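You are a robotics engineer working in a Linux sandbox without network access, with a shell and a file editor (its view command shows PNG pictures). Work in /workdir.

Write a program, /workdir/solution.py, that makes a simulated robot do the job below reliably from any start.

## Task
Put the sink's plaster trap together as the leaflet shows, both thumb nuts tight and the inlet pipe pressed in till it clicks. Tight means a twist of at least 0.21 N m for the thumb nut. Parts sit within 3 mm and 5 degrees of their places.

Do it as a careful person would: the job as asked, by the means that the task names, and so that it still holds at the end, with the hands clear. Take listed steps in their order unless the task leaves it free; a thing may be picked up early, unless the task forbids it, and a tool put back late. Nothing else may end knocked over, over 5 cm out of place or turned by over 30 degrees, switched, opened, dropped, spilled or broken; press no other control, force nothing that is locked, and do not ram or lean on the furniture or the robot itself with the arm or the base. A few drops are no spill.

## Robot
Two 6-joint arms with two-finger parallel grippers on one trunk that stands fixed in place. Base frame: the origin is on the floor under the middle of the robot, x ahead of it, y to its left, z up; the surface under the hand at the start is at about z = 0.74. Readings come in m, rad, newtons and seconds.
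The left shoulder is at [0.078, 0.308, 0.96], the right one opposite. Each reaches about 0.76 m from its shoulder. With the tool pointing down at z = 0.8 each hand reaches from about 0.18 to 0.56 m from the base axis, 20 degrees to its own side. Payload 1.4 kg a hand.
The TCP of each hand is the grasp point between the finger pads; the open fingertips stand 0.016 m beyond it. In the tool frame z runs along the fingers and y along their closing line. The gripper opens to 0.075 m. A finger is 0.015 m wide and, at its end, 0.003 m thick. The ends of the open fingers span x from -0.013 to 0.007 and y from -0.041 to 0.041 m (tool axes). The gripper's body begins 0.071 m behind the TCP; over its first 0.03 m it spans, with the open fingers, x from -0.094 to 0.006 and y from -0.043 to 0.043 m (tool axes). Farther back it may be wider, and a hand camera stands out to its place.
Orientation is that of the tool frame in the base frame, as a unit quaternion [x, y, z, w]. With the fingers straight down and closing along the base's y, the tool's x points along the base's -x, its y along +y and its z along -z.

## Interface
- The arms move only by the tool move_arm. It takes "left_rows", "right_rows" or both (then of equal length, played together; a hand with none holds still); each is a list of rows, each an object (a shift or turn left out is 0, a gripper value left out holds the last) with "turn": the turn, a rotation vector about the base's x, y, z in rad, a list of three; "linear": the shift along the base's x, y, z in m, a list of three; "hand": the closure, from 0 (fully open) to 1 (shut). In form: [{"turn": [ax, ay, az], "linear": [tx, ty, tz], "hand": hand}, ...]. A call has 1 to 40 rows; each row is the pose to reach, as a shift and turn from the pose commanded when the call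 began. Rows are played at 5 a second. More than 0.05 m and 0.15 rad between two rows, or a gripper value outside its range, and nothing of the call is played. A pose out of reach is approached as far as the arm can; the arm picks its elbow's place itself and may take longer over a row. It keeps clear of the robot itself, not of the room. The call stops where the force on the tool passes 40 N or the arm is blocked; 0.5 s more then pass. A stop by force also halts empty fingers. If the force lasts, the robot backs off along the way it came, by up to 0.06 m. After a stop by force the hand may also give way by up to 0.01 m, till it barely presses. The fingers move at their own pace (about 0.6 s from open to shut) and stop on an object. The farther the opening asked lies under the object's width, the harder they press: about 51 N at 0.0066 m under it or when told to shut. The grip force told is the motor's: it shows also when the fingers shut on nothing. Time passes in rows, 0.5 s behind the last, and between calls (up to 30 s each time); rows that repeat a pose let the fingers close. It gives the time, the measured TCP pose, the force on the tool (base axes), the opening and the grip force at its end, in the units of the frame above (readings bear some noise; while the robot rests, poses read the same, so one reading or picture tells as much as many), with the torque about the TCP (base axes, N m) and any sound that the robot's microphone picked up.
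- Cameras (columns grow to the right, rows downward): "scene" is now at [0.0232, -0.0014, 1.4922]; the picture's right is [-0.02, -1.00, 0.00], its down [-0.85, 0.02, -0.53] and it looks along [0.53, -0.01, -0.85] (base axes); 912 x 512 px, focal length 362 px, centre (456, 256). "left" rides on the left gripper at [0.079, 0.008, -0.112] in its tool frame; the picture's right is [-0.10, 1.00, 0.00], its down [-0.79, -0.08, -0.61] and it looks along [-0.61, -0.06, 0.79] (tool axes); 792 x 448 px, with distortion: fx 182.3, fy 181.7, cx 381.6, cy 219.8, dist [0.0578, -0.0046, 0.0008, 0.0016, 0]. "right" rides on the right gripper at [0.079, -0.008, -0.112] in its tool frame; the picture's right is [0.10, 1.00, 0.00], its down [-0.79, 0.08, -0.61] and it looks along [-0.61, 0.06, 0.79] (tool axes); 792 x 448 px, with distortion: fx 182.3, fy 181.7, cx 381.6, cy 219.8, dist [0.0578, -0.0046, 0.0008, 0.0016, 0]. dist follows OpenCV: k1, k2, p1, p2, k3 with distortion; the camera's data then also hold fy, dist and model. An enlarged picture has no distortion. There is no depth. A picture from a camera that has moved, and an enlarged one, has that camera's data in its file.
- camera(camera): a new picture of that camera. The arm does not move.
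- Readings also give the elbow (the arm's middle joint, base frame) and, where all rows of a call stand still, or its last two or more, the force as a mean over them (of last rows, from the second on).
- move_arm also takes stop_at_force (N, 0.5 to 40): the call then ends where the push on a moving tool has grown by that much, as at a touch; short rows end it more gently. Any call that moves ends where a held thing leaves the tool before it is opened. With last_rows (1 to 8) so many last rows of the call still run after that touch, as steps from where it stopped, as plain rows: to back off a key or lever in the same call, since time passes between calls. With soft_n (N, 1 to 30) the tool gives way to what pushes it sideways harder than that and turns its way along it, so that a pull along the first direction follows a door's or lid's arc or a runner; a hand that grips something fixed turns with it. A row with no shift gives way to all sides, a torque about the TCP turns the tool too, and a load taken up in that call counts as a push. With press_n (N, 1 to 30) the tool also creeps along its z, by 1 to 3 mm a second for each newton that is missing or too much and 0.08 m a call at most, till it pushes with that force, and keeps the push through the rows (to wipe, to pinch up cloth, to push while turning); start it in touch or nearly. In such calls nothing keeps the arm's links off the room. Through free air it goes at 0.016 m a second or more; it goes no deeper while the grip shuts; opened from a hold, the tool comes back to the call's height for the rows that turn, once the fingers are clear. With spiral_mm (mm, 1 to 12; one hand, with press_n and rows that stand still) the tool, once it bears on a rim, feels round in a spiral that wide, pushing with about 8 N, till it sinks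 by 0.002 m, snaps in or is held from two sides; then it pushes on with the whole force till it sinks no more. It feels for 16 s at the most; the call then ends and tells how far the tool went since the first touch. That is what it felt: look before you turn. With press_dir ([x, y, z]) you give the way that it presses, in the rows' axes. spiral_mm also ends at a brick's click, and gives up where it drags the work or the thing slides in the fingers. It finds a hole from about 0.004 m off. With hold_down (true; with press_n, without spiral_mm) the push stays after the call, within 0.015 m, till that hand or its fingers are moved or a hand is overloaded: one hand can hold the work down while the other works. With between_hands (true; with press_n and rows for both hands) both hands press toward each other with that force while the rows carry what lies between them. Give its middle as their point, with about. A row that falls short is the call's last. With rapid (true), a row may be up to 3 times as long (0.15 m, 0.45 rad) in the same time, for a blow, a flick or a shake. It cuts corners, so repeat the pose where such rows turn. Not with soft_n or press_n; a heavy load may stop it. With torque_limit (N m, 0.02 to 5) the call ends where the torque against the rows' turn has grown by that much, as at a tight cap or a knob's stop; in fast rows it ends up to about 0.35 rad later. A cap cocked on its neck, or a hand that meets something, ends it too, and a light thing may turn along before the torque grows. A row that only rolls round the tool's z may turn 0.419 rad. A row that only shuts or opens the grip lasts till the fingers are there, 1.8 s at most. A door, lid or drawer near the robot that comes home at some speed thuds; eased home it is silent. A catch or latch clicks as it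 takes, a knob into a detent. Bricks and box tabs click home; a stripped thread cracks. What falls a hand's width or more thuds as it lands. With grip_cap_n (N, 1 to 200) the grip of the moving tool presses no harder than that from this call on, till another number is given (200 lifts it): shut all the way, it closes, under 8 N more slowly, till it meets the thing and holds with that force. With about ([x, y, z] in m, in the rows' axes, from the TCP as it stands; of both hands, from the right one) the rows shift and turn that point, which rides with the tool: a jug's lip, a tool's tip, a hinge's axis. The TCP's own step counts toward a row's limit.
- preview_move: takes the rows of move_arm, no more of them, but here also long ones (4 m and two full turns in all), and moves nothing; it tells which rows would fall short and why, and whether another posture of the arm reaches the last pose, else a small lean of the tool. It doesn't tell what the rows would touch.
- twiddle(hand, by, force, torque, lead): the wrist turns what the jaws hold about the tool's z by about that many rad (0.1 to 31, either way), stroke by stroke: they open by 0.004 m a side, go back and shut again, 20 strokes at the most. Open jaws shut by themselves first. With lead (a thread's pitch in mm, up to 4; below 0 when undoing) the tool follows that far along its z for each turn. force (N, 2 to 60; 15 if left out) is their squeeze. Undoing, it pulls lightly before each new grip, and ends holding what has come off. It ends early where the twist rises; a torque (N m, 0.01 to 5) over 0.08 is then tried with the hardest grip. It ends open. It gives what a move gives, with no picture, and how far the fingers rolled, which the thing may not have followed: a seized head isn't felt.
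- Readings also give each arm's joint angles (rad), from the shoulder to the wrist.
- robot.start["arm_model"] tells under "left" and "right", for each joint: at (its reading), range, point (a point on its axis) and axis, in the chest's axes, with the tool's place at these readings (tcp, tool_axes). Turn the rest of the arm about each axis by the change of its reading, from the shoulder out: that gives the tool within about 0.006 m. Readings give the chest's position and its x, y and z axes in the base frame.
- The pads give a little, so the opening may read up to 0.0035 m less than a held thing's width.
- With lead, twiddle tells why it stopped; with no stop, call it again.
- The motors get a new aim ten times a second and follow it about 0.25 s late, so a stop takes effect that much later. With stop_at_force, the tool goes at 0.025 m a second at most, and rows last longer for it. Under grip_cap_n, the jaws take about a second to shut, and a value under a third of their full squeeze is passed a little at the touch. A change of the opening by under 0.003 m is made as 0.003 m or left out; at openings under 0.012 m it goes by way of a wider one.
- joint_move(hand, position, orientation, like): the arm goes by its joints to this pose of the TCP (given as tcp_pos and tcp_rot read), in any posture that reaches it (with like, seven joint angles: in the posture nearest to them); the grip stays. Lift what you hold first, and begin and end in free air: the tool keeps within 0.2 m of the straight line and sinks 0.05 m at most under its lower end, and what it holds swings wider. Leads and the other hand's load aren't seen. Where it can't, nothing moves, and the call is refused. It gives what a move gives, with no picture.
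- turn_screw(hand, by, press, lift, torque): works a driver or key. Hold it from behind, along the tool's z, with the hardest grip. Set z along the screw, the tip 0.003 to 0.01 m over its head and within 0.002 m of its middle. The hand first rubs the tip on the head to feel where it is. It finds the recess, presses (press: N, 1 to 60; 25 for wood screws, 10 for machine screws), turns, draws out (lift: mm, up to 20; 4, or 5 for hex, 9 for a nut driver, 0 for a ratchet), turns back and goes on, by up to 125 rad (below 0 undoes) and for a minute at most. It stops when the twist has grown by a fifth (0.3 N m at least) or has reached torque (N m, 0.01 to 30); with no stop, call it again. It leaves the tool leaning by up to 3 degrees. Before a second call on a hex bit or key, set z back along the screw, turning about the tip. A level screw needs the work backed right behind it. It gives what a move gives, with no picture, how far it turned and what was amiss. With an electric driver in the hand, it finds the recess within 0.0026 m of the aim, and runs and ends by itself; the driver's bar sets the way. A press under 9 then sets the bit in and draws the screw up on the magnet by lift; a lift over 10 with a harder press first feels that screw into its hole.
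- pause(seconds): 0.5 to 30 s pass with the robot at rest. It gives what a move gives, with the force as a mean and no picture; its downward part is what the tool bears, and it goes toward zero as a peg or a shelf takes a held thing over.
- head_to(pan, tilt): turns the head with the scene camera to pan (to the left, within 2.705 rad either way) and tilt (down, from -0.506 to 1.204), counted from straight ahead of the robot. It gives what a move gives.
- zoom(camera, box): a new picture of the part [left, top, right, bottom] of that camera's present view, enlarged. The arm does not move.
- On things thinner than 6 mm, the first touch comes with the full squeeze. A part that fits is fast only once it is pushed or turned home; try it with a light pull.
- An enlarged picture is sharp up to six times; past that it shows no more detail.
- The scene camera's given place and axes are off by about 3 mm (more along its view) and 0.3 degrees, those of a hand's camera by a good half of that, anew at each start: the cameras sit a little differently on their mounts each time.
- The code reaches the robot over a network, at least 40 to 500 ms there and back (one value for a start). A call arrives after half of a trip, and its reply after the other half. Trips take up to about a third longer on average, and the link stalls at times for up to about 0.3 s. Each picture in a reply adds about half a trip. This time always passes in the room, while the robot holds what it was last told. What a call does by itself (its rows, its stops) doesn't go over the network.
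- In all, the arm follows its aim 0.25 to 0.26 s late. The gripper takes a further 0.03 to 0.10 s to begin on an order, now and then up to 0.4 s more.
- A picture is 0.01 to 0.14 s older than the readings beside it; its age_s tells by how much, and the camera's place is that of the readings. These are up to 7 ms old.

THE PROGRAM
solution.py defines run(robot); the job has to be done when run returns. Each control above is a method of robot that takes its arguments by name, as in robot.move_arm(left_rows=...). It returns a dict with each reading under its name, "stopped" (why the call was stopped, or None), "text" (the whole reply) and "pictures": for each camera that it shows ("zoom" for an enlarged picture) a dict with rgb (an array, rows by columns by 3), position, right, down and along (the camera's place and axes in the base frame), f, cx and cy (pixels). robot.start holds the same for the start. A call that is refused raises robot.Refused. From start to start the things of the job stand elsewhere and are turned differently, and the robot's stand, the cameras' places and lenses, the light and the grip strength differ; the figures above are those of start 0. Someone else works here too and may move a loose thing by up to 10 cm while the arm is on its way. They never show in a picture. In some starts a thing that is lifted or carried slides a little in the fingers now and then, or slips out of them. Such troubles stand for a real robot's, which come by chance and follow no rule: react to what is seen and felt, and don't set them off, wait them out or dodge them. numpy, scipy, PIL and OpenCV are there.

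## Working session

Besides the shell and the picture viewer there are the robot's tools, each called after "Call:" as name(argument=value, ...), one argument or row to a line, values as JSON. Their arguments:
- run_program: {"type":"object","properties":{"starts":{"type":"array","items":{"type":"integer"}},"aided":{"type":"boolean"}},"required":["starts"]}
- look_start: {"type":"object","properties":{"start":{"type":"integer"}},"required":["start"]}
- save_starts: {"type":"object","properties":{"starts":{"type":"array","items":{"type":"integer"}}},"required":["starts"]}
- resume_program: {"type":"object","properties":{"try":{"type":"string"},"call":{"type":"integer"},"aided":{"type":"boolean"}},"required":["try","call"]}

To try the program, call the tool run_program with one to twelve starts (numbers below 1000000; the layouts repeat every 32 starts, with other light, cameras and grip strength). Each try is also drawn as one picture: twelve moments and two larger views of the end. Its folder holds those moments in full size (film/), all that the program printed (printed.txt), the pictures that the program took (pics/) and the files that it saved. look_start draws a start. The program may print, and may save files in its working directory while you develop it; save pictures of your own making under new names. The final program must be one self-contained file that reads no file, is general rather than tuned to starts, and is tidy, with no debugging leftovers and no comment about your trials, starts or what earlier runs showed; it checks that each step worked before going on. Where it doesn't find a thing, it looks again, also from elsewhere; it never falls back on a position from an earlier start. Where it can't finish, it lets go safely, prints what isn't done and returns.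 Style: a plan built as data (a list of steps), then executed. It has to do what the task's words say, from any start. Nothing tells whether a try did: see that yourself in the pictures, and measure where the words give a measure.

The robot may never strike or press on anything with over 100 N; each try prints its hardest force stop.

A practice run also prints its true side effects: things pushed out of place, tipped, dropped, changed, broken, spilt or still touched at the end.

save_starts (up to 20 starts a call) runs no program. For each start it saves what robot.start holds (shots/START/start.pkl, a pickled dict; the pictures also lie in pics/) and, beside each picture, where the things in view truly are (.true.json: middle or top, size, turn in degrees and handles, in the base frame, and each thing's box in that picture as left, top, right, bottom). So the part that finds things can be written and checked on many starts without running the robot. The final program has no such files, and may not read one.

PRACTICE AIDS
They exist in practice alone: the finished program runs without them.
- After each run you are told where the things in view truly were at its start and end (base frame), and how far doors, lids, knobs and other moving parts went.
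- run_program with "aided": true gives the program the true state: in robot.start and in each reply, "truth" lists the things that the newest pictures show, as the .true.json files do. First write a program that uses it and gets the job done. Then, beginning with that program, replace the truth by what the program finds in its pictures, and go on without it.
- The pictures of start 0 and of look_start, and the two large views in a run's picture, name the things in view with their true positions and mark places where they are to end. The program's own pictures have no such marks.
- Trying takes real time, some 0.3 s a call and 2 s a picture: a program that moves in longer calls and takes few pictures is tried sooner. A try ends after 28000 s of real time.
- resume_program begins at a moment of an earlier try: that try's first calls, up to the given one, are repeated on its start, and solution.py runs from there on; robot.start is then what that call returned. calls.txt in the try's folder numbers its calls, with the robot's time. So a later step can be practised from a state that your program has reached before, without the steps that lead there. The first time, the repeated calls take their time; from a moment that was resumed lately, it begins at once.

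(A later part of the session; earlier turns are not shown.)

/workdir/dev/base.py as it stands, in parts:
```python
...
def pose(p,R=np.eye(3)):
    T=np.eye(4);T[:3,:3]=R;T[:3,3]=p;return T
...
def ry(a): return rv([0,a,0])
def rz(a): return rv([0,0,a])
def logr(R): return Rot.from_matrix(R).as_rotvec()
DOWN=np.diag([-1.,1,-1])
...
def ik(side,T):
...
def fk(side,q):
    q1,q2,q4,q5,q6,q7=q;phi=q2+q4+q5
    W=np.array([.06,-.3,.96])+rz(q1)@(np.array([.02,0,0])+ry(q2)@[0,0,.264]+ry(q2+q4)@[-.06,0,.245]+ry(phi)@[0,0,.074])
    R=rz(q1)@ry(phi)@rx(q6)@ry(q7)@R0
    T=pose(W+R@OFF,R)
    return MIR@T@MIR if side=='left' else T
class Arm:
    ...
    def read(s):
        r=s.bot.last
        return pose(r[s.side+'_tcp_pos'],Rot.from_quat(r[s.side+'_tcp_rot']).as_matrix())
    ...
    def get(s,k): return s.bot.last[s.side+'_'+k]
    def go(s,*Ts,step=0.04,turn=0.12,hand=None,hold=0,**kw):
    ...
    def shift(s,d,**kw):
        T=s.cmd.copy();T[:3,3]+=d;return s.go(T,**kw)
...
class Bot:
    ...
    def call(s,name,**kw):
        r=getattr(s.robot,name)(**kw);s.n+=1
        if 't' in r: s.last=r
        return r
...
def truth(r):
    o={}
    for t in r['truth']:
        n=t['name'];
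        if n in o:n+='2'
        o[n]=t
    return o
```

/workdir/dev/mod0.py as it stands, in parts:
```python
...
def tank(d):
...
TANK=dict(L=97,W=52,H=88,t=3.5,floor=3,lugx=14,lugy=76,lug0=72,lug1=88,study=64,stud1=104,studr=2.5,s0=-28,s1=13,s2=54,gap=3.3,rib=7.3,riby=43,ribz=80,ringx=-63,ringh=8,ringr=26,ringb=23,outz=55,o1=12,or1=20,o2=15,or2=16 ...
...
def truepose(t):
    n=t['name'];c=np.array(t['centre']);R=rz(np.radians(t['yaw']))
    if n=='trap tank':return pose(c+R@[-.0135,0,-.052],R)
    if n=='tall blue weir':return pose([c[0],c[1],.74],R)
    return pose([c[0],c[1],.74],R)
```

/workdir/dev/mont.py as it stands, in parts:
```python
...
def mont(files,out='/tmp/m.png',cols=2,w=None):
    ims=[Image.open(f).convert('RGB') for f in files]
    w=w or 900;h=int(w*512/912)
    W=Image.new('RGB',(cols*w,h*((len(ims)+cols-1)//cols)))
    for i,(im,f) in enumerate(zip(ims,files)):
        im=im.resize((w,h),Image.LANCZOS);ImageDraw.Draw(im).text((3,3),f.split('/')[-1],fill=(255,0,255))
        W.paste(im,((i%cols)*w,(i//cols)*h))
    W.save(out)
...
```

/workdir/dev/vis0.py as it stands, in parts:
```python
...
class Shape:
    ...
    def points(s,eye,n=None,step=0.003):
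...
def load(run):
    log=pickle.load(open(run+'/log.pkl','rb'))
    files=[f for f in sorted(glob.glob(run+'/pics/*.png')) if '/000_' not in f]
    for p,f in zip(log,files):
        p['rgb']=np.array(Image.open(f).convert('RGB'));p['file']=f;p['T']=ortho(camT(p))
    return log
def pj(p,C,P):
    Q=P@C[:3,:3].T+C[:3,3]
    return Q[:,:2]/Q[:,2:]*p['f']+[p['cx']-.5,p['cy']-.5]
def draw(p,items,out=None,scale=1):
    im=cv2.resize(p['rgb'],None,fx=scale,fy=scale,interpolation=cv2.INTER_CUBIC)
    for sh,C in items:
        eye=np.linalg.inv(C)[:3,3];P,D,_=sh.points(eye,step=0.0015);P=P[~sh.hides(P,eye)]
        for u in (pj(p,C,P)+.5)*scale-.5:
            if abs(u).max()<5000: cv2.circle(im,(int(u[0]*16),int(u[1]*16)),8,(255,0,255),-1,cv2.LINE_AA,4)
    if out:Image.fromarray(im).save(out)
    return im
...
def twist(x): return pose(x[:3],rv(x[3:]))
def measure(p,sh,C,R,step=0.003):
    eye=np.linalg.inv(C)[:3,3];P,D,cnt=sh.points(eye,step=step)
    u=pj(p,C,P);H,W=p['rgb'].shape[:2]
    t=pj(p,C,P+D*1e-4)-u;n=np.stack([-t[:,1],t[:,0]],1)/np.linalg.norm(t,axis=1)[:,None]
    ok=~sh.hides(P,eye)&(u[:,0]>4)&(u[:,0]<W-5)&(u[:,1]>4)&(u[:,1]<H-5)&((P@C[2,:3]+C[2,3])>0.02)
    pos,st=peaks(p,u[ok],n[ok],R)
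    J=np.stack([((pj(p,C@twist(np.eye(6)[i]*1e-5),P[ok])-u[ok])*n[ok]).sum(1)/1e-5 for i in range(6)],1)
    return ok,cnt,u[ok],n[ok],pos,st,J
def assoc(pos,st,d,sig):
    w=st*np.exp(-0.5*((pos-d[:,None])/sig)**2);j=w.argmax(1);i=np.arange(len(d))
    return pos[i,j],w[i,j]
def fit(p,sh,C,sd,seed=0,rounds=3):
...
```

```bash
cd /workdir/dev && cat > bundle.py <<'EOF'
from mod0 import *
import sys
def bundle(fn,d,views,fixed=(),iters=5,sigs=(3,2,1.5,1,1,1),sdpose=None):
    d=dict(d);keys=[k for k in d if k not in fixed]
    for sig in sigs:
        sh=fn(d);shs=[fn({**d,k:d[k]+0.01}) for k in keys]
        n=len(keys)+6*len(views);A=np.zeros((n,n));B=np.zeros(n);ws=[]
        for vi,v in enumerate(views):
            p,C=v[:2];ok,cnt,u,nn,pos,st,J=measure(p,sh,C,10,step=0.002);eye=np.linalg.inv(C)[:3,3]
            Jd=np.stack([((pj(p,C,s2.points(eye,cnt)[0][ok])-u)*nn).sum(1)/0.01 for s2 in shs],1)
            m,w=assoc(pos,st,np.zeros(len(u)),sig);ws.append(w.mean())
            JJ=np.hstack([Jd,J]);ix=np.r_[np.arange(len(keys)),len(keys)+6*vi+np.arange(6)]
            A[np.ix_(ix,ix)]+=(JJ.T*w)@JJ;B[ix]+=(JJ.T*w)@m
        A+=np.diag(np.r_[np.ones(len(keys))*2,np.tile(sdpose if sdpose is not None else [1e4]*3+[1e2]*3,len(views))])
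        x=np.linalg.solve(A,B)
        for i,k in enumerate(keys):d[k]+=x[i]
        for vi,v in enumerate(views):v[1]=v[1]@twist(x[len(keys)+6*vi:][:6])
        print(sig,np.mean(ws))
    print({k:round(float(v),2) for k,v in d.items()})
    return d
if __name__=='__main__':
    T0=dict(TANK,H=86,lug0=72,lug1=86,ribz=80,labx=48,lab0=28,lab1=50,ringh=12,floor=3)
    views=[]
    for r in['005_start9','005_start6','005_start12']:
        log=load('/workdir/runs/'+r);t=truth(log[0])
        for p in log:
            if p['tag'] in('trap tank','tank'):
                C=np.linalg.inv(p['T'])@truepose(t['trap tank'])
                if p['cam']=='scene': sd=[.004]*3+[.005,.005,.015]
                else: sd=[.012]*3+[.05]*3
                C2,q=fit(p,tank(T0),C,sd)
                print(r,p['cam'],round(q,2),end='; ')
                if q>.35:views.append([p,C2,r])
    d=bundle(tank,T0,views,fixed=('L',),sigs=(4,3,3,2,2,1.5,1.5,1,1,1))
    pickle.dump((d,[(v[0]['file'],v[1]) for v in views]),open('/tmp/tankfit.pkl','wb'))
    from mont import mont
    fs=[]
    for i in(0,5,18,25,40,60):
        draw(views[i][0],[(tank(d),views[i][1])],f'/tmp/o{i}.png');fs.append(f'/tmp/o{i}.png')
    mont(fs,'/tmp/m.png',2,900)
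EOF
time python3 bundle.py
```

```text
005_start9 scene 0.6; 005_start9 right 0.56; 005_start9 right 0.65; 005_start9 right 0.43; 005_start9 right 0.57; 005_start9 right 0.55; 005_start9 right 0.56; 005_start9 right 0.58; 005_start9 right 0.61; 005_start9 right 0.52; 005_start9 right 0.53; 005_start9 right 0.67; 005_start9 right 0.63; 005_start9 right 0.61; 005_start9 right 0.47; 005_start9 left 0.61; 005_start9 left 0.57; 005_start9 left 0.56; 005_start9 left 0.56; 005_start9 left 0.55; 005_start9 left 0.54; 005_start9 left 0.54; 005_start9 left 0.59; 005_start9 left 0.48; 005_start9 left 0.55; 005_start9 left 0.49; 005_start9 left 0.58; 005_start9 left 0.54; 005_start9 left 0.52; 005_start6 scene 0.48; 005_start6 right 0.53; 005_start6 right 0.44; 005_start6 right 0.51; 005_start6 right 0.51; 005_start6 right 0.53; 005_start6 right 0.4; 005_start6 right 0.43; 005_start6 right 0.53; 005_start6 right 0.56; 005_start6 right 0.38; 005_start6 right 0.46; 005_start6 right 0.53; 005_start6 right 0.37; 005_start6 right 0.5; 005_start6 left 0.46; 005_start6 left 0.51; 005_start6 left 0.46; 005_start6 left 0.47; 005_start6 left 0.52; 005_start6 left 0.45; 005_start6 left 0.43; 005_start6 left 0.42; 005_start6 left 0.45; 005_start6 left 0.43; 005_start6 left 0.41; 005_start6 left 0.47; 005_start6 left 0.52; 005_start6 left 0.53; 005_start12 scene 0.61; 005_start12 right 0.5; 005_start12 right 0.62; 005_start12 right 0.39; 005_start12 right 0.52; 005_start12 right 0.51; 005_start12 right 0.5; 005_start12 right 0.52; 005_start12 right 0.54; 005_start12 right 0.45; 005_start12 right 0.48; 005_start12 right 0.44; 005_start12 right 0.6; 005_start12 right 0.59; 005_start12 right 0.53; 005_start12 left 0.44; 005_start12 left 0.54; 005_start12 left 0.52; 005_start12 left 0.54; 005_start12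 left 0.54; 005_start12 left 0.52; 005_start12 left 0.47; 005_start12 left 0.48; 005_start12 left 0.56; 005_start12 left 0.45; 005_start12 left 0.5; 005_start12 left 0.48; 005_start12 left 0.49; 005_start12 left 0.5; 4 0.7423682215650709
3 0.7345603936977855
3 0.7376002290811253
2 0.7019383216408752
2 0.7043704169911342
1.5 0.675061464061913
1.5 0.6782636011720851
1 0.6287514544620938
1 0.6326075582386154
1 0.6339683038528994
{'L': 97.0, 'W': 51.88, 'H': 83.62, 't': 3.53, 'floor': 3.66, 'lugx': 13.58, 'lugy': 75.79, 'lug0': 72.57, 'lug1': 83.43, 'study': 64.41, 'stud1': 103.97, 'studr': 2.14, 's0': -28.16, 's1': 12.95, 's2': 54.09, 'gap': 2.99, 'rib': 7.17, 'riby': 42.29, 'ribz': 76.28, 'ringx': -62.16, 'ringh': 9.39, 'ringr': 25.12, 'ringb': 21.51, 'outz': 51.93, 'o1': 12.19, 'or1': 19.7, 'o2': 15.06, 'or2': 16.02, 'ob': 12.61, 'labx': 48.24, 'lab0': 24.78, 'lab1': 44.95}
real	3m5.048s
user	5m12.508s
sys	0m5.002s
```

View /tmp/m.png

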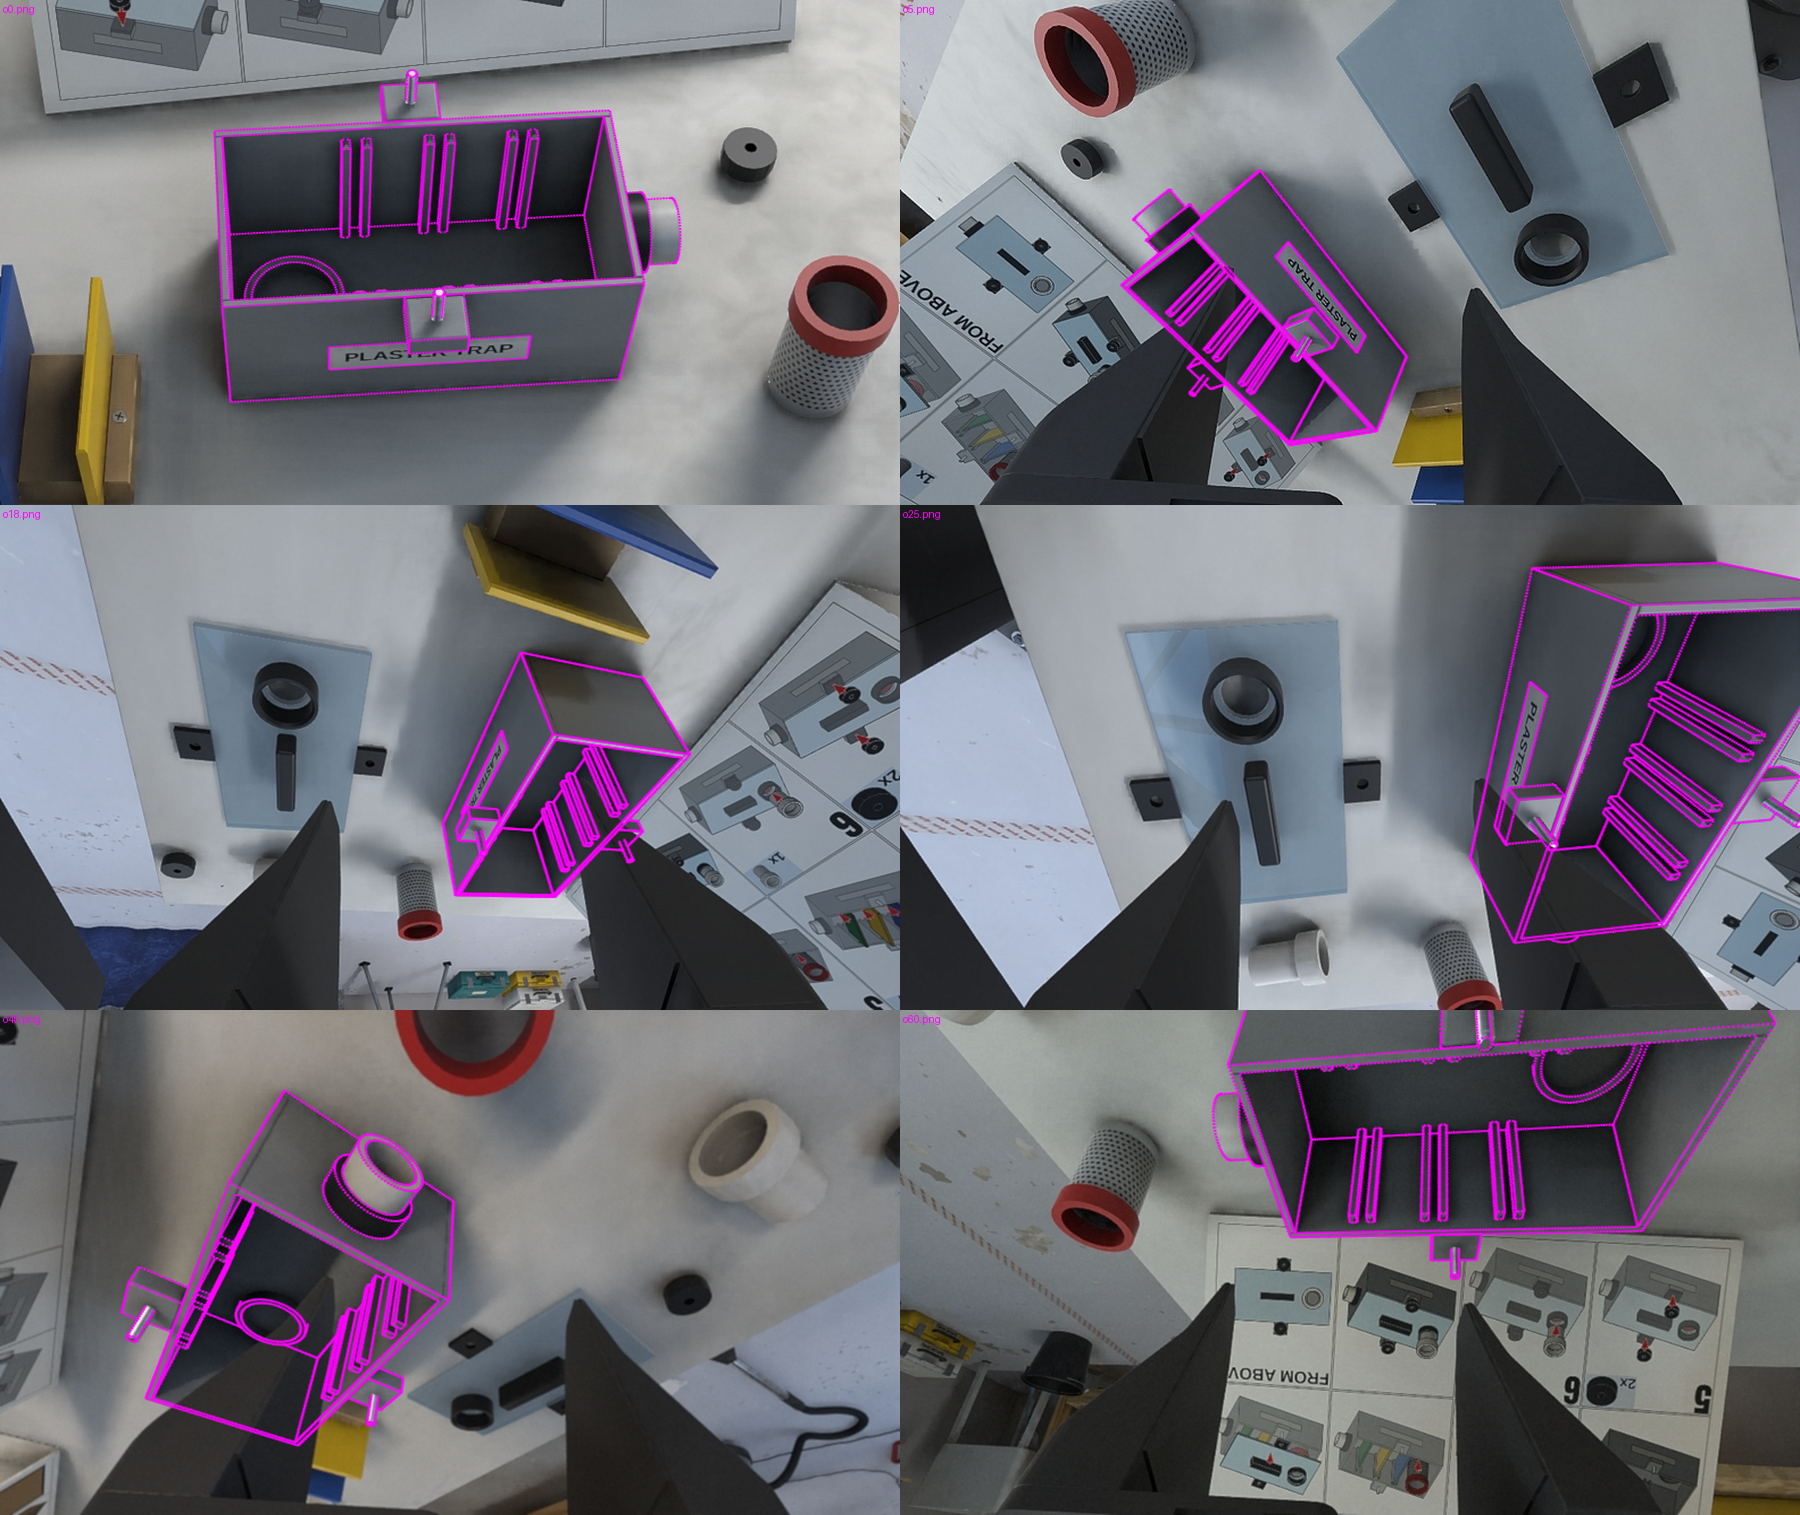

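```bash
cd /workdir/dev && cat > err.py <<'EOF'
from mod0 import *
from scipy.optimize import least_squares
d,fits=pickle.load(open('/tmp/tankfit.pkl','rb'));fits=dict(fits)
def unt(E): return np.r_[E[:3,3],logr(E[:3,:3])]
def rd(p,side):
    s=p['state'];return pose(s[side+'_tcp_pos'],Rot.from_quat(s[side+'_tcp_rot']).as_matrix())
for r in['005_start9','005_start6','005_start12']:
    log=load('/workdir/runs/'+r);t=truth(log[0]);Tt=truepose(t['trap tank'])
    p=log[1];Ts=p['T']@fits[p['file']];print(r,'scene err',unt(np.linalg.inv(Tt)@Ts)*[1e3,1e3,1e3,57,57,57])
    Tt[:3,:3]=rz(np.arctan2(Ts[1,0],Ts[0,0]))
    for side in['right','left']:
        V=[p for p in log if p['cam']==side and p['file'] in fits]
        X=np.linalg.inv(rd(V[0],side))@V[0]['T']
        rows=[]
        for p in V:
            Tr=p['T']@np.linalg.inv(X);Ttrue=Tt@np.linalg.inv(fits[p['file']])@np.linalg.inv(X)
            q=ik(side,Tr)[0];qt=ik(side,Ttrue)[0];qc=ik(side,p['cmd'][side])[0]
            rows.append((q,qt,Tr,Ttrue,qc))
        if r=='005_start9':
            for i,(q,qt,Tr,Ttrue,qc) in enumerate(rows):
                print(side,np.round(q,2),'dq',np.round(np.degrees(qt-q),1),'dp',np.round((Ttrue-Tr)[:3,3]*1000,1),'mv',np.sign(q-rows[i-1][0]).astype(int),np.round(np.degrees(q-qc),1))
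        def res(x):
            return np.concatenate([unt(np.linalg.inv(fk(side,q+x[:6])@twist(x[6:12]))@twist(x[12:18])@Tt_)*[1e3,1e3,1e3,200,200,200] for q,qt,Tr,Tt_,qc in rows]+[x[6:12]/np.r_[[.002]*3,[.004]*3],x[12:18]/np.r_[[.001]*3,.001,.001,.003]])
        s=least_squares(res,np.zeros(18),loss='soft_l1');e=s.fun[:-12].reshape(-1,6)
        print(side,'offs',np.round(np.degrees(s.x[:6]),1),'mount',np.round(s.x[6:12]*[1e3,1e3,1e3,57,57,57],1),'rms',np.round(e.std(0)*[1,1,1,.286,.286,.286],2),'mean dp',np.round(np.mean([(a[3]-a[2])[:3,3] for a in rows],0)*1000,1))
    if r!='005_start6':
        V=[p for p in log if p['tag']=='step'];C=np.linalg.inv(V[0]['T'])@Tt;sh=tank(d)
        C,q=fit(V[0],sh,C,[.012]*3+[.05]*3);X=np.linalg.inv(rd(V[0],'left'))@V[0]['T'];o=None
        for p in V:
            C,q=fit(p,sh,C,[.002]*3+[.005]*3,rounds=2);T=Tt@np.linalg.inv(C)@np.linalg.inv(X)
            a=np.r_[p['cmd']['left'][:3,3],rd(p,'left')[:3,3],T[:3,3]]*1000
            if o is None:o=a
            print(np.round(a-o,1))
EOF
time python3 err.py
```

```text
005_start9 scene err [ 0.0499  8.3277 -3.5815 -0.0541  0.0528  0.0271]
right [ 0.27  0.48  1.53  1.01  1.45 -0.55] dq [ 0.4  0.6 -0.9  1.2  1.  -2.3] dp [ 0.3 -1.8  0.1] mv [-1  1  1  1 -1 -1] [-0.1 -0.3  0.8  0.2  0.6  0.2]
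right [0.52 0.7  1.04 1.08 1.92 0.72] dq [-0.1  1.1 -1.7  1.7  0.7 -2.7] dp [-0.3 -4.6 -0.8] mv [ 1  1 -1  1  1  1] [-0.3 -0.8  0.3 -0.2 -0.4 -0.5]
right [0.36 0.47 1.51 1.08 1.58 0.32] dq [ 0.4  0.6 -0.7  1.   1.  -2.3] dp [-0.8 -2.8 -0.3] mv [-1 -1  1  1 -1 -1] [ 0.2  1.1 -0.6 -0.3  0.3  0.4]
right [ 0.81  0.37  1.56  0.98  1.71 -0.83] dq [ 0.   0.5 -0.1  0.7  1.1 -2.6] dp [ 2.1 -3.8 -1.8] mv [ 1 -1  1 -1  1 -1] [-0.4  0.7  0.   0.1 -0.6  0.5]
right [ 0.77  0.22  1.83  0.86  1.88 -0.1 ] dq [ 0.5  0.6 -0.3  0.8  1.2 -2.4] dp [ 0.3 -3.1 -0.2] mv [-1 -1  1 -1  1  1] [ 0.1  0.7 -0.2  0.  -0.3 -0.5]
right [ 0.64  0.58  1.16  1.07  1.59 -0.65] dq [ 0.4  0.7 -0.8  1.2  1.1 -2.5] dp [ 0.3 -1.9 -0.9] mv [-1  1 -1  1 -1 -1] [ 0.1 -1.   1.1 -0.8  0.4  0.5]
right [ 0.52  0.18  1.76  1.09  1.53 -1.23] dq [ 0.4  0.5 -0.3  0.7  1.2 -2.4] dp [ 0.8 -1.1 -0.3] mv [-1 -1  1  1 -1 -1] [ 0.4  0.9 -1.1 -0.2  0.2  0.6]
right [0.65 0.4  1.53 0.75 1.34 0.18] dq [-0.1  0.7 -0.8  1.5  1.1 -2.8] dp [ 1.6 -5.9 -3.8] mv [ 1  1 -1 -1 -1  1] [ 0.1 -0.5  0.3  0.2  0.1 -0.1]
right [ 0.55  0.41  1.44  1.23  1.5  -0.7 ] dq [ 0.4  0.8 -0.8  1.   1.  -2.4] dp [ 1.3 -1.4 -0.5] mv [-1  1 -1  1  1 -1] [ 0.2  0.9 -0.5 -0.3 -0.3  0.2]
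right [ 0.48  0.11  1.96  0.72  1.41 -0.23] dq [ 0.3  0.6 -0.6  1.2  1.1 -2.7] dp [ 0.2 -3.7 -1.6] mv [-1 -1  1 -1 -1  1] [ 0.2  0.5 -0.2  0.3  0.4 -0.2]
right [0.32 0.57 1.2  1.04 1.64 1.05] dq [ 0.3  0.9 -1.4  1.6  0.7 -2.6] dp [-2.6 -1.5 -1.7] mv [-1  1 -1  1  1  1] [ 0.4 -0.9  1.2 -0.9  0.  -0.3]
right [0.59 0.67 1.17 0.91 1.63 0.25] dq [-0.1  1.1 -1.7  1.9  0.9 -2.7] dp [ 1.3 -5.3 -2. ] mv [ 1  1 -1 -1 -1 -1] [-0.2 -0.8  0.8  0.2  0.5  0.4]
right [0.28 0.44 1.41 1.03 1.63 0.55] dq [ 0.3  0.7 -1.   1.3  0.8 -2.5] dp [-1.7 -2.6 -1.1] mv [-1 -1  1  1 -1  1] [ 0.1  1.3 -1.4  0.5  0.3 -0.5]
right [0.74 0.47 1.49 0.99 1.63 0.12] dq [ 0.   0.7 -0.7  1.1  1.1 -2.6] dp [ 1.8 -5.4 -1.2] mv [ 1  1  1 -1 -1 -1] [-0.3 -0.4  0.5 -0.5 -0.2  0.3]
right offs [-0.1 -0.1  0.7  0.3  0.8 -2.6] mount [-0.7  0.2 -1.2  0.1  0.2 -0. ] rms [0.72 1.   0.58 0.12 0.13 0.11] mean dp [ 0.3 -3.2 -1.2]
left [ 0.7   0.59  1.32  0.96  1.73 -0.43] dq [ 0.1  1.3 -0.3  0.5  1.   1.4] dp [-1.   2.1 -7.4] mv [-1 -1  1 -1  1  1] [-0.  -0.9  0.5  0.4 -0.4  0.2]
left [0.78 0.52 1.49 0.95 1.7  1.86] dq [-0.5  1.1  0.1  0.2  1.   1. ] dp [ 4.2  6.3 -9.2] mv [ 1 -1  1 -1 -1  1] [-0.1  1.5 -1.   0.9  0.4 -0.3]
left [0.5  0.76 0.97 1.19 1.48 0.81] dq [ 0.1  1.2 -0.7  0.8  1.   1.5] dp [ 0.4  1.2 -6.7] mv [-1  1 -1  1 -1 -1] [ 0.1 -0.7  0.   0.1  0.5  0.1]
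left [ 0.61  0.2   1.74  0.84  1.49 -0.53] dq [0.2 0.9 0.3 0.1 1.3 1.7] dp [-1.4  3.1 -7.3] mv [ 1 -1  1 -1  1 -1] [-0.1  0.8 -0.7  0.7  0.1  0.5]
left [ 0.78  0.4   1.78  0.38  1.59 -0.56] dq [-0.2  1.6 -0.7  0.6  1.1  1.2] dp [ 1.6  3.9 -9.3] mv [ 1  1  1 -1  1 -1] [-0.7 -0.9  0.7  0.4 -0.6  0.1]
left [ 0.65  0.59  1.38  0.93  1.55 -0.15] dq [ 0.2  1.2 -0.5  0.7  1.2  1.4] dp [-0.8  2.2 -6.4] mv [-1  1 -1  1 -1  1] [ 0.2 -0.2 -0.4 -0.   0.2 -0.4]
left [0.84 0.55 1.35 0.8  1.46 0.07] dq [ 0.1  1.6 -0.8  0.9  1.7  1.5] dp [  1.4   2.8 -10. ] mv [ 1 -1 -1 -1 -1  1] [-0.4  1.6 -0.8  1.3  0.2 -0.2]
left [ 0.56  0.62  1.21  0.85  1.41 -1.  ] dq [-0.6 -0.6  2.9 -1.8 -0.2  1. ] dp [-2.4  6.2 -9.7] mv [-1  1 -1  1 -1 -1] [-0.1 -0.8  0.7 -0.3  0.   0.2]
left [0.62 0.2  1.79 0.85 1.71 0.74] dq [-0.2  0.9  0.3 -0.   0.8  1.3] dp [ 1.   3.4 -7. ] mv [ 1 -1  1 -1  1  1] [-0.4  0.8 -0.3 -0.6 -0.4 -0.7]
left [0.85 0.78 0.87 1.39 1.58 1.29] dq [-0.2  0.6  0.8 -0.1  1.4  1.3] dp [ 3.2  4.7 -9.3] mv [ 1  1 -1  1 -1  1] [-0.2  0.1 -1.1  0.4  0.4 -0.3]
left [ 0.88  0.66  1.27  1.07  1.64 -0.56] dq [-0.2  1.3  0.   0.2  1.2  1.5] dp [ 1.   5.2 -8.9] mv [ 1 -1  1 -1  1 -1] [-0.3  0.6  0.3  0.1 -0.2  0.1]
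left [0.84 0.62 1.35 0.92 1.56 1.24] dq [-0.3  1.2  0.   0.2  1.2  1.1] dp [  3.6   5.  -10.5] mv [-1 -1  1 -1 -1  1] [-0.3  1.2 -0.9  1.  -0.1 -0.4]
left [ 0.67  0.79  1.02  0.92  1.95 -0.64] dq [-0.   1.9 -1.6  1.4  0.8  1.3] dp [-0.1  2.2 -8.5] mv [-1  1 -1  1  1 -1] [ 0.1  0.6  0.6 -0.3 -0.5  0.3]
left [ 0.91  0.76  1.11  1.12  1.61 -0.43] dq [-0.2  1.4 -0.1  0.3  1.4  1.4] dp [ 1.8  5.2 -9.2] mv [ 1 -1  1  1 -1  1] [-0.   0.3 -0.2 -0.2  0.4 -0.1]
left offs [-0.3  0.7  0.3  0.5  1.1  1.2] mount [-1.  -0.9  1.6  0.  -0.   0. ] rms [1.09 1.13 1.12 0.23 0.42 0.13] mean dp [ 0.9  3.8 -8.5]
[0. 0. 0. 0. 0. 0. 0. 0. 0.]
[ 1.   0.   0.   0.6  1.1 -0.1  0.8  1.2 -0. ]
[2.  0.  0.  0.7 1.2 0.  0.8 1.2 0.1]
[4.  0.  0.  1.3 2.1 0.  1.4 2.  0.1]
[3.  0.  0.  1.4 2.1 0.1 1.5 2.1 0.1]
[2.  0.  0.  1.2 1.8 0.3 1.5 2.1 0.2]
[ 0.   0.   0.  -0.3  2.3 -0.1  0.2  3.  -0.4]
[-2.   0.   0.  -1.3  2.5 -0.8 -0.7  3.4 -1. ]
[ 0.   0.   0.  -1.1  2.8 -1.  -0.7  3.4 -1. ]
[ 0.   1.   0.  -0.5  3.2 -0.8 -0.3  3.2 -0.9]
[ 0.   2.   0.  -0.7  3.5 -0.9 -0.6  3.5 -1. ]
[ 0.   4.   0.  -0.8  4.7 -1.  -0.8  4.7 -1.1]
[ 0.   3.   0.  -0.9  4.4 -0.9 -0.8  4.8 -1.1]
[ 0.   2.   0.  -0.9  4.4 -0.9 -0.8  4.8 -1. ]
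[ 0.   0.   0.  -1.6  3.5 -1.3 -0.8  4.7 -0.9]
[ 0.  -2.   0.  -1.1  2.2  0.3  0.4  3.9  0.4]
[ 0.   0.   0.  -0.8  2.7  0.3  0.4  3.8  0.5]
[ 0.   0.   1.  -0.5  2.5  0.5  0.6  3.7  0.8]
[ 0.   0.   2.  -0.5  2.5  0.6  0.7  3.7  0.9]
[0.  0.  4.  0.3 2.8 3.3 0.9 3.5 3.3]
[0.  0.  3.  0.  2.3 3.2 1.  3.5 3.3]
[0.  0.  2.  0.  2.3 3.2 1.  3.5 3.4]
[ 0.   0.   0.  -0.3  2.   3.   1.1  3.4  3.4]
[ 0.   0.  -2.   0.7  2.1  3.2  1.6  3.1  3.5]
[0.  0.  0.  1.1 2.8 3.3 1.6 3.1 3.5]
005_start6 scene err [ 3.6352  0.8586 -4.1926 -0.04   -0.0438 -0.3289]
right offs [ 0.4 -0.3  1.  -1.   1.3 -1. ] mount [-1.1 -0.1 -0.1  0.  -0.   0. ] rms [0.71 0.84 0.81 0.15 0.12 0.16] mean dp [ 0.4  0.6 -1.2]
left offs [ 0.8  1.8 -2.5  2.3  3.9 -1.6] mount [-0.3  0.4  1.1  0.1  0.2 -0. ] rms [3.72 1.09 3.27 0.23 0.89 0.18] mean dp [ 1.7  2.1 -5.2]
005_start12 scene err [-3.3064  6.7582 -1.9601  0.0721 -0.0754  0.7045]
right offs [ 0.1 -0.5  0.9 -1.3 -0.5 -2.6] mount [ 2.8  0.9 -3.6  0.2 -0.  -0. ] rms [0.7  0.71 0.61 0.14 0.11 0.14] mean dp [-3.3 -0.6  2.7]
left offs [-0.3 -0.2  1.  -1.1 -0.8  0.1] mount [-1.2 -0.9 -2.   0.1 -0.1  0. ] rms [0.71 0.85 1.08 0.21 0.1  0.16] mean dp [-2.  -0.6 -0. ]
[0. 0. 0. 0. 0. 0. 0. 0. 0.]
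[ 1.   0.   0.   0.1  0.1 -0.1 -0.  -0.   0. ]
[ 2.   0.   0.   0.6  0.7 -0.1  0.5  0.6 -0. ]
[ 4.   0.   0.   1.3  1.4 -0.1  1.1  1.4  0. ]
[3.  0.  0.  1.3 1.4 0.1 1.2 1.4 0.1]
[2.  0.  0.  1.5 1.3 0.  1.4 1.3 0.1]
[0.  0.  0.  1.5 1.  0.4 1.6 1.1 0.2]
[-2.   0.   0.  -0.6  1.3 -1.3 -0.1  2.4 -1.5]
[ 0.   0.   0.  -0.3  1.8 -1.6 -0.   2.4 -1.4]
[ 0.   1.   0.  -0.1  2.1 -1.6 -0.1  2.4 -1.4]
[ 0.   2.   0.  -0.1  2.2 -1.6 -0.1  2.4 -1.4]
[ 0.   4.   0.  -0.6  3.4 -2.  -0.3  3.4 -2.1]
[ 0.   3.   0.  -0.6  3.5 -2.1 -0.3  3.4 -2. ]
[ 0.   2.   0.  -0.7  3.2 -2.1 -0.3  3.4 -2. ]
[ 0.   0.   0.  -1.5  1.8 -2.2 -0.3  3.4 -2. ]
[ 0.  -2.   0.  -1.2  1.  -1.5  0.1  2.8 -1.2]
[ 0.   0.   0.  -0.4  1.8 -1.3  0.2  2.8 -1.2]
[ 0.   0.   1.  -0.4  1.8 -1.3  0.2  2.8 -1.1]
[ 0.   0.   2.  -0.5  1.5 -1.1  0.2  2.7 -1. ]
[ 0.   0.   4.  -1.3  2.1 -1.  -0.5  3.2 -1. ]
[ 0.   0.   3.  -1.1  2.3 -1.  -0.4  3.2 -1. ]
[ 0.   0.   2.  -0.9  2.8 -1.2 -0.4  3.2 -1. ]
[ 0.   0.   0.  -1.1  1.6 -0.8 -0.4  3.1 -0.9]
[ 0.   0.  -2.  -0.6  1.  -1.1  0.4  2.5 -0.6]
[ 0.   0.   0.  -0.2  1.5 -0.9  0.3  2.5 -0.6]
real	0m15.511s
user	0m23.213s
sys	0m1.022s
```

```bash
cd /workdir; cat > solution.py <<'EOF'
import sys;sys.path.insert(0,'/workdir/dev')
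from base import *
def tool(p,az=0,tilt=0,roll=0):
    return pose(p,rz(np.radians(az))@ry(-np.radians(tilt))@rz(np.radians(roll))@DOWN)
def run(robot):
    b=Bot(robot);L,R=b.left,b.right
    R.go(tool([0.42,-0.1,0.92],30,10,0))
    q0=ik('right',R.cmd)[0]
    def jq(dq,n=1,hold=0):
        rows=[fk('right',q0+np.radians(d)) for d in dq]
        R.go(*rows,step=1,turn=1,hold=hold)
        print('%5.2f'%np.ravel(dq[-1])[0],np.round(np.degrees(R.q()-q0),2),np.round((R.read()-fk('right',q0))[:3,3]*1000,1),R.get('wrist_force'),R.get('torque'))
    for d in list(np.arange(0,3.1,.3))+list(np.arange(2.7,-2.5,-.3)): jq([d])
    for i in range(2):
        b.call('pause',seconds=3);print('pause',np.round(np.degrees(R.q()-q0),2))
    print('jumps')
    for d in(0,3,0,-3,0,1.5,0,-1.5,0):jq([d])
    print('dither')
    for c in(0,.2,.4,.1,-.3,0):
        jq([c+a*s for a in np.linspace(2.,.2,10) for s in (1,-1)]+[c])
    print('dither slow')
    for c in(0,.2,.4,.1,-.3,0):
        jq([c+a*s for a in np.linspace(1.8,.2,9) for s in (1,1,-1,-1)]+[c])
EOF
```

```text
(no output)
```

Call:
run_program(
  starts=[9],
)

```text
start 9: the program crashed; ended at 32 s after 34 calls; force stops 0; side effects: none; picture: runs/006_start9/film.png
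truly, at the start (base frame, m): trap tank middle [0.53, -0.057, 0.792], turned -86.0 degrees; tall blue weir middle [0.45, 0.15, 0.784], turned -90.0 degrees; middle yellow weir middle [0.45, 0.11, 0.779], turned -90.0 degrees; low green weir middle [0.45, 0.19, 0.774], turned -90.0 degrees; strainer basket middle [0.482, -0.238, 0.778], turned -173.0 degrees; trap lid middle [0.329, -0.079, 0.753], turned -85.0 degrees; thumb nut middle [0.244, -0.243, 0.748], turned 122.0 degrees; thumb nut middle [0.619, -0.224, 0.748], turned 93.0 degrees; inlet pipe middle [0.343, -0.231, 0.759], turned -163.0 degrees; yellow pot middle [0.35, 0.352, 0.754], turned -78.0 degrees; brown mailer right inner wall middle [0.361, 0.434, 0.741], turned to 0.0 degrees (shut 90.0, open 0.0); brown mailer right wall top middle [0.361, 0.462, 0.741], turned to 0.0 degrees (shut 90.0, open 0.0); brown mailer right front ear middle [0.288, 0.499, 0.741], turned to -0.0 degrees (shut 90.0, open 0.0); brown mailer right outer wall middle [0.361, 0.491, 0.741], turned to -0.0 degrees (shut 90.0, open 0.0); plaster tablet middle [0.435, 0.348, 0.75], turned -4.0 degrees; brown mailer right back ear middle [0.434, 0.499, 0.741], turned to 0.0 degrees (shut 90.0, open 0.0)
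truly, at the end (base frame, m): trap tank middle [0.53, -0.057, 0.792], turned -86.0 degrees; tall blue weir middle [0.45, 0.15, 0.784], turned -90.0 degrees; middle yellow weir middle [0.45, 0.11, 0.779], turned -90.0 degrees; low green weir middle [0.45, 0.19, 0.774], turned -90.0 degrees; strainer basket middle [0.482, -0.238, 0.778], turned -173.0 degrees; trap lid middle [0.329, -0.079, 0.753], turned -85.0 degrees; thumb nut middle [0.244, -0.243, 0.748], turned 122.0 degrees; thumb nut middle [0.619, -0.224, 0.748], turned 93.0 degrees; inlet pipe middle [0.343, -0.231, 0.759], turned -163.0 degrees; yellow pot middle [0.35, 0.352, 0.754], turned -78.0 degrees; brown mailer right inner wall middle [0.361, 0.434, 0.741], turned to 0.0 degrees (shut 90.0, open 0.0); brown mailer right wall top middle [0.361, 0.462, 0.741], turned to 0.0 degrees (shut 90.0, open 0.0); brown mailer right front ear middle [0.288, 0.499, 0.741], turned to -0.0 degrees (shut 90.0, open 0.0); brown mailer right outer wall middle [0.361, 0.491, 0.741], turned to -0.0 degrees (shut 90.0, open 0.0); plaster tablet middle [0.435, 0.348, 0.75], turned -4.0 degrees; brown mailer right back ear middle [0.434, 0.499, 0.741], turned to 0.0 degrees (shut 90.0, open 0.0)
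truly, parts that move: brown mailer right inner wall turns from 90 (shut) to 0 (open) degrees: 0 at the start, 0 to 0 on the way, 0 at the end; brown mailer right wall top turns from 90 (shut) to 0 (open) degrees: 0 at the start, 0 to 0 on the way, 0 at the end; brown mailer right front ear turns from 90 (shut) to 0 (open) degrees: -0 at the start, -0 to -0 on the way, -0 at the end; brown mailer right outer wall turns from 90 (shut) to 0 (open) degrees: -0 at the start, -0 to -0 on the way, -0 at the end; brown mailer right back ear turns from 90 (shut) to 0 (open) degrees: 0 at the start, 0 to 0 on the way, 0 at the end
2 1.77 1.7 ] [-20.2  -2.1 -21.7] [-0.7, -0.7, -1.0] [-0.02, 0.0, -0.02]
 1.20 [1.51 2.28 1.46 1.82 1.55 1.7 ] [-17.9  -1.9 -20.7] [0.3, -0.3, -1.9] [-0.04, -0.06, -0.03]
 0.90 [0.99 1.82 1.34 1.36 1.14 1.47] [-14.1  -2.5 -17.8] [-0.5, 0.3, -1.7] [-0.03, -0.01, -0.05]
 0.60 [0.71 1.7  0.54 1.13 0.97 0.78] [ -9.4  -1.8 -13.6] [-2.8, -2.0, -1.6] [-0.03, -0.01, -0.06]
 0.30 [0.54 1.59 0.54 1.02 0.74 0.73] [ -8.   -2.3 -13.2] [-3.0, -0.4, -0.9] [-0.07, -0.02, -0.01]
 0.00 [0.13 1.07 0.26 0.21 0.17 0.38] [-2.9 -0.7 -8.5] [-0.8, 0.2, -1.1] [-0.02, -0.01, -0.07]
-0.30 [ 0.02  0.79 -0.15  0.21  0.06 -0.02] [-0.7 -0.7 -5. ] [-4.1, -2.5, -2.7] [-0.03, -0.06, -0.01]
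-0.60 [-0.27  0.61 -0.6  -0.07 -0.35 -0.3 ] [ 2.9  0.1 -1.3] [5.1, 2.3, -0.5] [-0.11, 0.06, -0.06]
-0.90 [-0.61  0.39 -1.35 -0.07 -0.46 -0.3 ] [ 7.  -0.   2.7] [-3.3, -1.1, -2.0] [0.04, -0.02, -0.05]
-1.20 [-1.01  0.27 -1.92 -0.36 -0.75 -0.88] [11.8  0.6  6.8] [-4.0, -2.1, -1.8] [0.02, -0.08, -0.04]
-1.50 [-1.41 -0.42 -1.92 -0.99 -1.26 -1.28] [15.1  0.1 11.1] [-0.1, 0.3, -0.7] [-0.03, -0.03, -0.04]
-1.80 [-1.7  -0.99 -1.92 -1.56 -1.55 -1.39] [18.3 -0.5 15.9] [4.3, 2.8, 1.1] [-0.04, 0.07, -0.02]
-2.10 [-1.81 -0.99 -1.92 -1.56 -1.55 -1.79] [19.1 -1.3 16.3] [0.1, 0.4, -1.3] [-0.01, 0.0, -0.06]
-2.40 [-2.21 -1.39 -2.04 -2.19 -2.06 -2.19] [22.7 -1.7 19.4] [-2.1, -0.4, -0.9] [-0.02, 0.01, -0.07]
pause [-2.27 -1.39 -2.04 -2.19 -2.06 -2.19]
pause [-2.27 -1.51 -2.04 -2.19 -2.06 -2.19]
jumps
 0.00 [-0.38 -0.7  -0.43 -0.19 -0.12 -0.3 ] [ 3.7 -0.6  6.9] [-3.6, -2.3, -1.5] [0.02, -0.06, -0.05]
Traceback (most recent call last):
  File "solution.py", line 17, in run
    for d in(0,3,0,-3,0,1.5,0,-1.5,0):jq([d])
                                      ~~^^^^^
  File "solution.py", line 11, in jq
    R.go(*rows,step=1,turn=1,hold=hold)
    ~~~~^^^^^^^^^^^^^^^^^^^^^^^^^^^^^^^
  File "/workdir/dev/base.py", line 58, in go
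    r=s.bot.call('move_arm',**{s.side+'_rows':out},**kw)
  File "/workdir/dev/base.py", line 70, in call
    r=getattr(s.robot,name)(**kw);s.n+=1
Refused: row 1 steps farther than a row can; nothing moved
```

```bash
cd /workdir; head -n 24 runs/$(ls runs | tail -1)/printed.txt
```

```text
 0.00 [-0.21 -0.59  0.49  0.44 -0.12  0.61] [-3.  -2.   2.4] [-3.0, -1.7, -0.9] [0.01, 0.03, -0.03]
 0.30 [ 0.02 -0.3   0.37  0.56  0.06  0.61] [-3.5 -0.9  0.9] [0.9, 0.9, 0.7] [-0.02, 0.04, -0.02]
 0.60 [ 0.42 -0.13  0.37  0.61  0.46  0.73] [-4.9 -0.  -0.6] [-0.6, -1.1, 0.6] [0.03, 0.0, 0.01]
 0.90 [ 0.71 -0.02  0.54  0.84  0.69  0.78] [-7.2  0.8 -2.4] [-1.4, -1.0, 1.6] [0.03, -0.05, -0.04]
 1.20 [0.94 0.27 0.89 1.13 0.74 0.9 ] [-10.4   0.3  -5.5] [4.0, 1.0, 1.9] [-0.01, 0.03, 0.05]
 1.50 [1.22 0.79 1.29 1.65 0.97 1.3 ] [-14.7  -1.1 -10.7] [0.3, 0.5, 1.7] [0.02, -0.01, 0.01]
 1.80 [1.51 1.02 1.69 1.76 1.26 1.3 ] [-17.8  -0.8 -13.3] [2.3, 1.1, 0.5] [0.07, -0.05, 0.05]
 2.10 [1.8  1.3  1.97 1.76 1.55 1.82] [-20.   -0.6 -16.2] [-1.5, -1.6, 0.7] [0.06, -0.02, 0.01]
 2.40 [2.14 1.99 1.97 2.51 2.06 1.87] [-23.8  -1.9 -20.7] [-1.7, -2.5, -0.5] [0.02, 0.0, 0.04]
 2.70 [2.43 2.1  1.97 2.73 2.35 2.27] [-25.7  -1.4 -20.7] [1.0, -0.3, -0.3] [0.06, -0.06, 0.01]
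 3.00 [2.54 2.39 2.49 2.85 2.35 2.39] [-29.   -2.1 -24.8] [0.3, -0.2, 0.9] [0.02, 0.03, 0.01]
 2.70 [2.6  2.5  2.49 3.02 2.35 2.39] [-29.9  -2.3 -25.4] [-3.8, -2.9, 0.1] [0.06, -0.01, 0.04]
 2.40 [2.43 2.5  2.38 2.91 2.23 2.39] [-28.5  -2.6 -25.3] [-1.8, -0.8, -0.9] [-0.01, 0.03, 0.01]
 2.10 [2.31 2.5  2.26 2.73 2.23 2.27] [-26.7  -2.5 -24.6] [-2.6, -1.3, -1.3] [-0.01, 0.0, -0.01]
 1.80 [2.02 2.5  1.69 2.51 2.06 2.22] [-23.2  -2.  -22.6] [-5.0, -2.1, -1.7] [-0.02, -0.08, -0.08]
 1.50 [1.74 2.39 1.46 2.22 1.77 1.7 ] [-20.2  -2.1 -21.7] [-0.7, -0.7, -1.0] [-0.02, 0.0, -0.02]
 1.20 [1.51 2.28 1.46 1.82 1.55 1.7 ] [-17.9  -1.9 -20.7] [0.3, -0.3, -1.9] [-0.04, -0.06, -0.03]
 0.90 [0.99 1.82 1.34 1.36 1.14 1.47] [-14.1  -2.5 -17.8] [-0.5, 0.3, -1.7] [-0.03, -0.01, -0.05]
 0.60 [0.71 1.7  0.54 1.13 0.97 0.78] [ -9.4  -1.8 -13.6] [-2.8, -2.0, -1.6] [-0.03, -0.01, -0.06]
 0.30 [0.54 1.59 0.54 1.02 0.74 0.73] [ -8.   -2.3 -13.2] [-3.0, -0.4, -0.9] [-0.07, -0.02, -0.01]
 0.00 [0.13 1.07 0.26 0.21 0.17 0.38] [-2.9 -0.7 -8.5] [-0.8, 0.2, -1.1] [-0.02, -0.01, -0.07]
-0.30 [ 0.02  0.79 -0.15  0.21  0.06 -0.02] [-0.7 -0.7 -5. ] [-4.1, -2.5, -2.7] [-0.03, -0.06, -0.01]
-0.60 [-0.27  0.61 -0.6  -0.07 -0.35 -0.3 ] [ 2.9  0.1 -1.3] [5.1, 2.3, -0.5] [-0.11, 0.06, -0.06]
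-0.90 [-0.61  0.39 -1.35 -0.07 -0.46 -0.3 ] [ 7.  -0.   2.7] [-3.3, -1.1, -2.0] [0.04, -0.02, -0.05]
```

```bash
cd /workdir; cat > solution.py <<'EOF'
import sys;sys.path.insert(0,'/workdir/dev')
from base import *
def tool(p,az=0,tilt=0,roll=0):
    return pose(p,rz(np.radians(az))@ry(-np.radians(tilt))@rz(np.radians(roll))@DOWN)
def run(robot):
    b=Bot(robot);L,R=b.left,b.right
    R.go(tool([0.42,-0.1,0.92],30,10,0))
    q0=ik('right',R.cmd)[0];sg=np.array([1,1,-1,1,1,1])
    out=open('o.txt','w')
    def jq(dq,c=0):
        rows=[fk('right',q0+np.radians(d)) for d in dq]
        R.go(*rows)
        e=(R.read()-R.cmd)[:3,3]*1000
        print('%5.2f'%c,np.round(np.degrees(R.q()-q0)-c,2),np.round(e,1),file=out)
    for amp,rep,n in((1.5,1,10),(1.2,2,8),(0.8,1,6)):
        print('dither',amp,rep,file=out)
        for c in(0,.2,.4,.1,-.3,0,1,2,-1):
            jq([c+a*s*sg for a in np.linspace(amp,.2,n) for s in [1]*rep+[-1]*rep]+[c*np.ones(6)],c)
    print('hold',file=out)
    for i in range(6):
        r=b.call('pause',seconds=.5);print(R.read()[:3,3]*1000,R.get('wrist_force'),file=out)
    rng=np.random.default_rng(0)
    for gain in(1,.6):
      print('iterate',gain,file=out)
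      for k in range(4):
        T=tool([0.42,-0.1,0.92]+rng.uniform(-.03,.03,3),30,10,0);R.go(T);es=[]
        for i in range(8):
            e=(T-R.read())[:3,3];es.append(np.round(e*1000,1).tolist());R.shift(e*gain)
        print(es,file=out)
    print('descent',file=out)
    T=tool([0.42,-0.1,0.92],30,10,0);R.go(T)
    for i in range(12):
        R.shift([0,0,-.002]);print(np.round((R.read()-R.cmd)[:3,3]*1000,1),end='',file=out)
EOF
```

```text
(no output)
```

Call:
run_program(
  starts=[12],
)

```text
start 12: the program ran to its end; ended at 212 s after 119 calls; force stops 0; side effects: none; picture: runs/007_start12/film.png
truly, at the start (base frame, m): trap tank middle [0.523, -0.058, 0.792], turned -91.0 degrees; tall blue weir middle [0.45, 0.15, 0.784], turned -90.0 degrees; middle yellow weir middle [0.45, 0.11, 0.779], turned -90.0 degrees; low green weir middle [0.45, 0.19, 0.774], turned -90.0 degrees; strainer basket middle [0.57, -0.272, 0.778], turned -106.0 degrees; trap lid middle [0.338, -0.045, 0.753], turned -90.0 degrees; thumb nut middle [0.327, -0.205, 0.748], turned 15.0 degrees; thumb nut middle [0.366, -0.303, 0.748], turned -118.0 degrees; inlet pipe middle [0.444, -0.267, 0.759], turned 109.0 degrees; yellow pot middle [0.35, 0.352, 0.754], turned -78.0 degrees; plaster tablet middle [0.435, 0.348, 0.75], turned -4.0 degrees
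truly, at the end (base frame, m): trap tank middle [0.523, -0.058, 0.792], turned -91.0 degrees; tall blue weir middle [0.45, 0.15, 0.784], turned -90.0 degrees; middle yellow weir middle [0.45, 0.11, 0.779], turned -90.0 degrees; low green weir middle [0.45, 0.19, 0.774], turned -90.0 degrees; strainer basket middle [0.57, -0.272, 0.778], turned -106.0 degrees; trap lid middle [0.338, -0.045, 0.753], turned -90.0 degrees; thumb nut middle [0.327, -0.205, 0.748], turned 15.0 degrees; thumb nut middle [0.366, -0.303, 0.748], turned -118.0 degrees; inlet pipe middle [0.444, -0.267, 0.759], turned 109.0 degrees; trap leaflet middle [0.754, -0.041, 0.873], turned -96.0 degrees; yellow pot middle [0.35, 0.352, 0.754], turned -78.0 degrees; plaster tablet middle [0.435, 0.348, 0.75], turned -4.0 degrees
```

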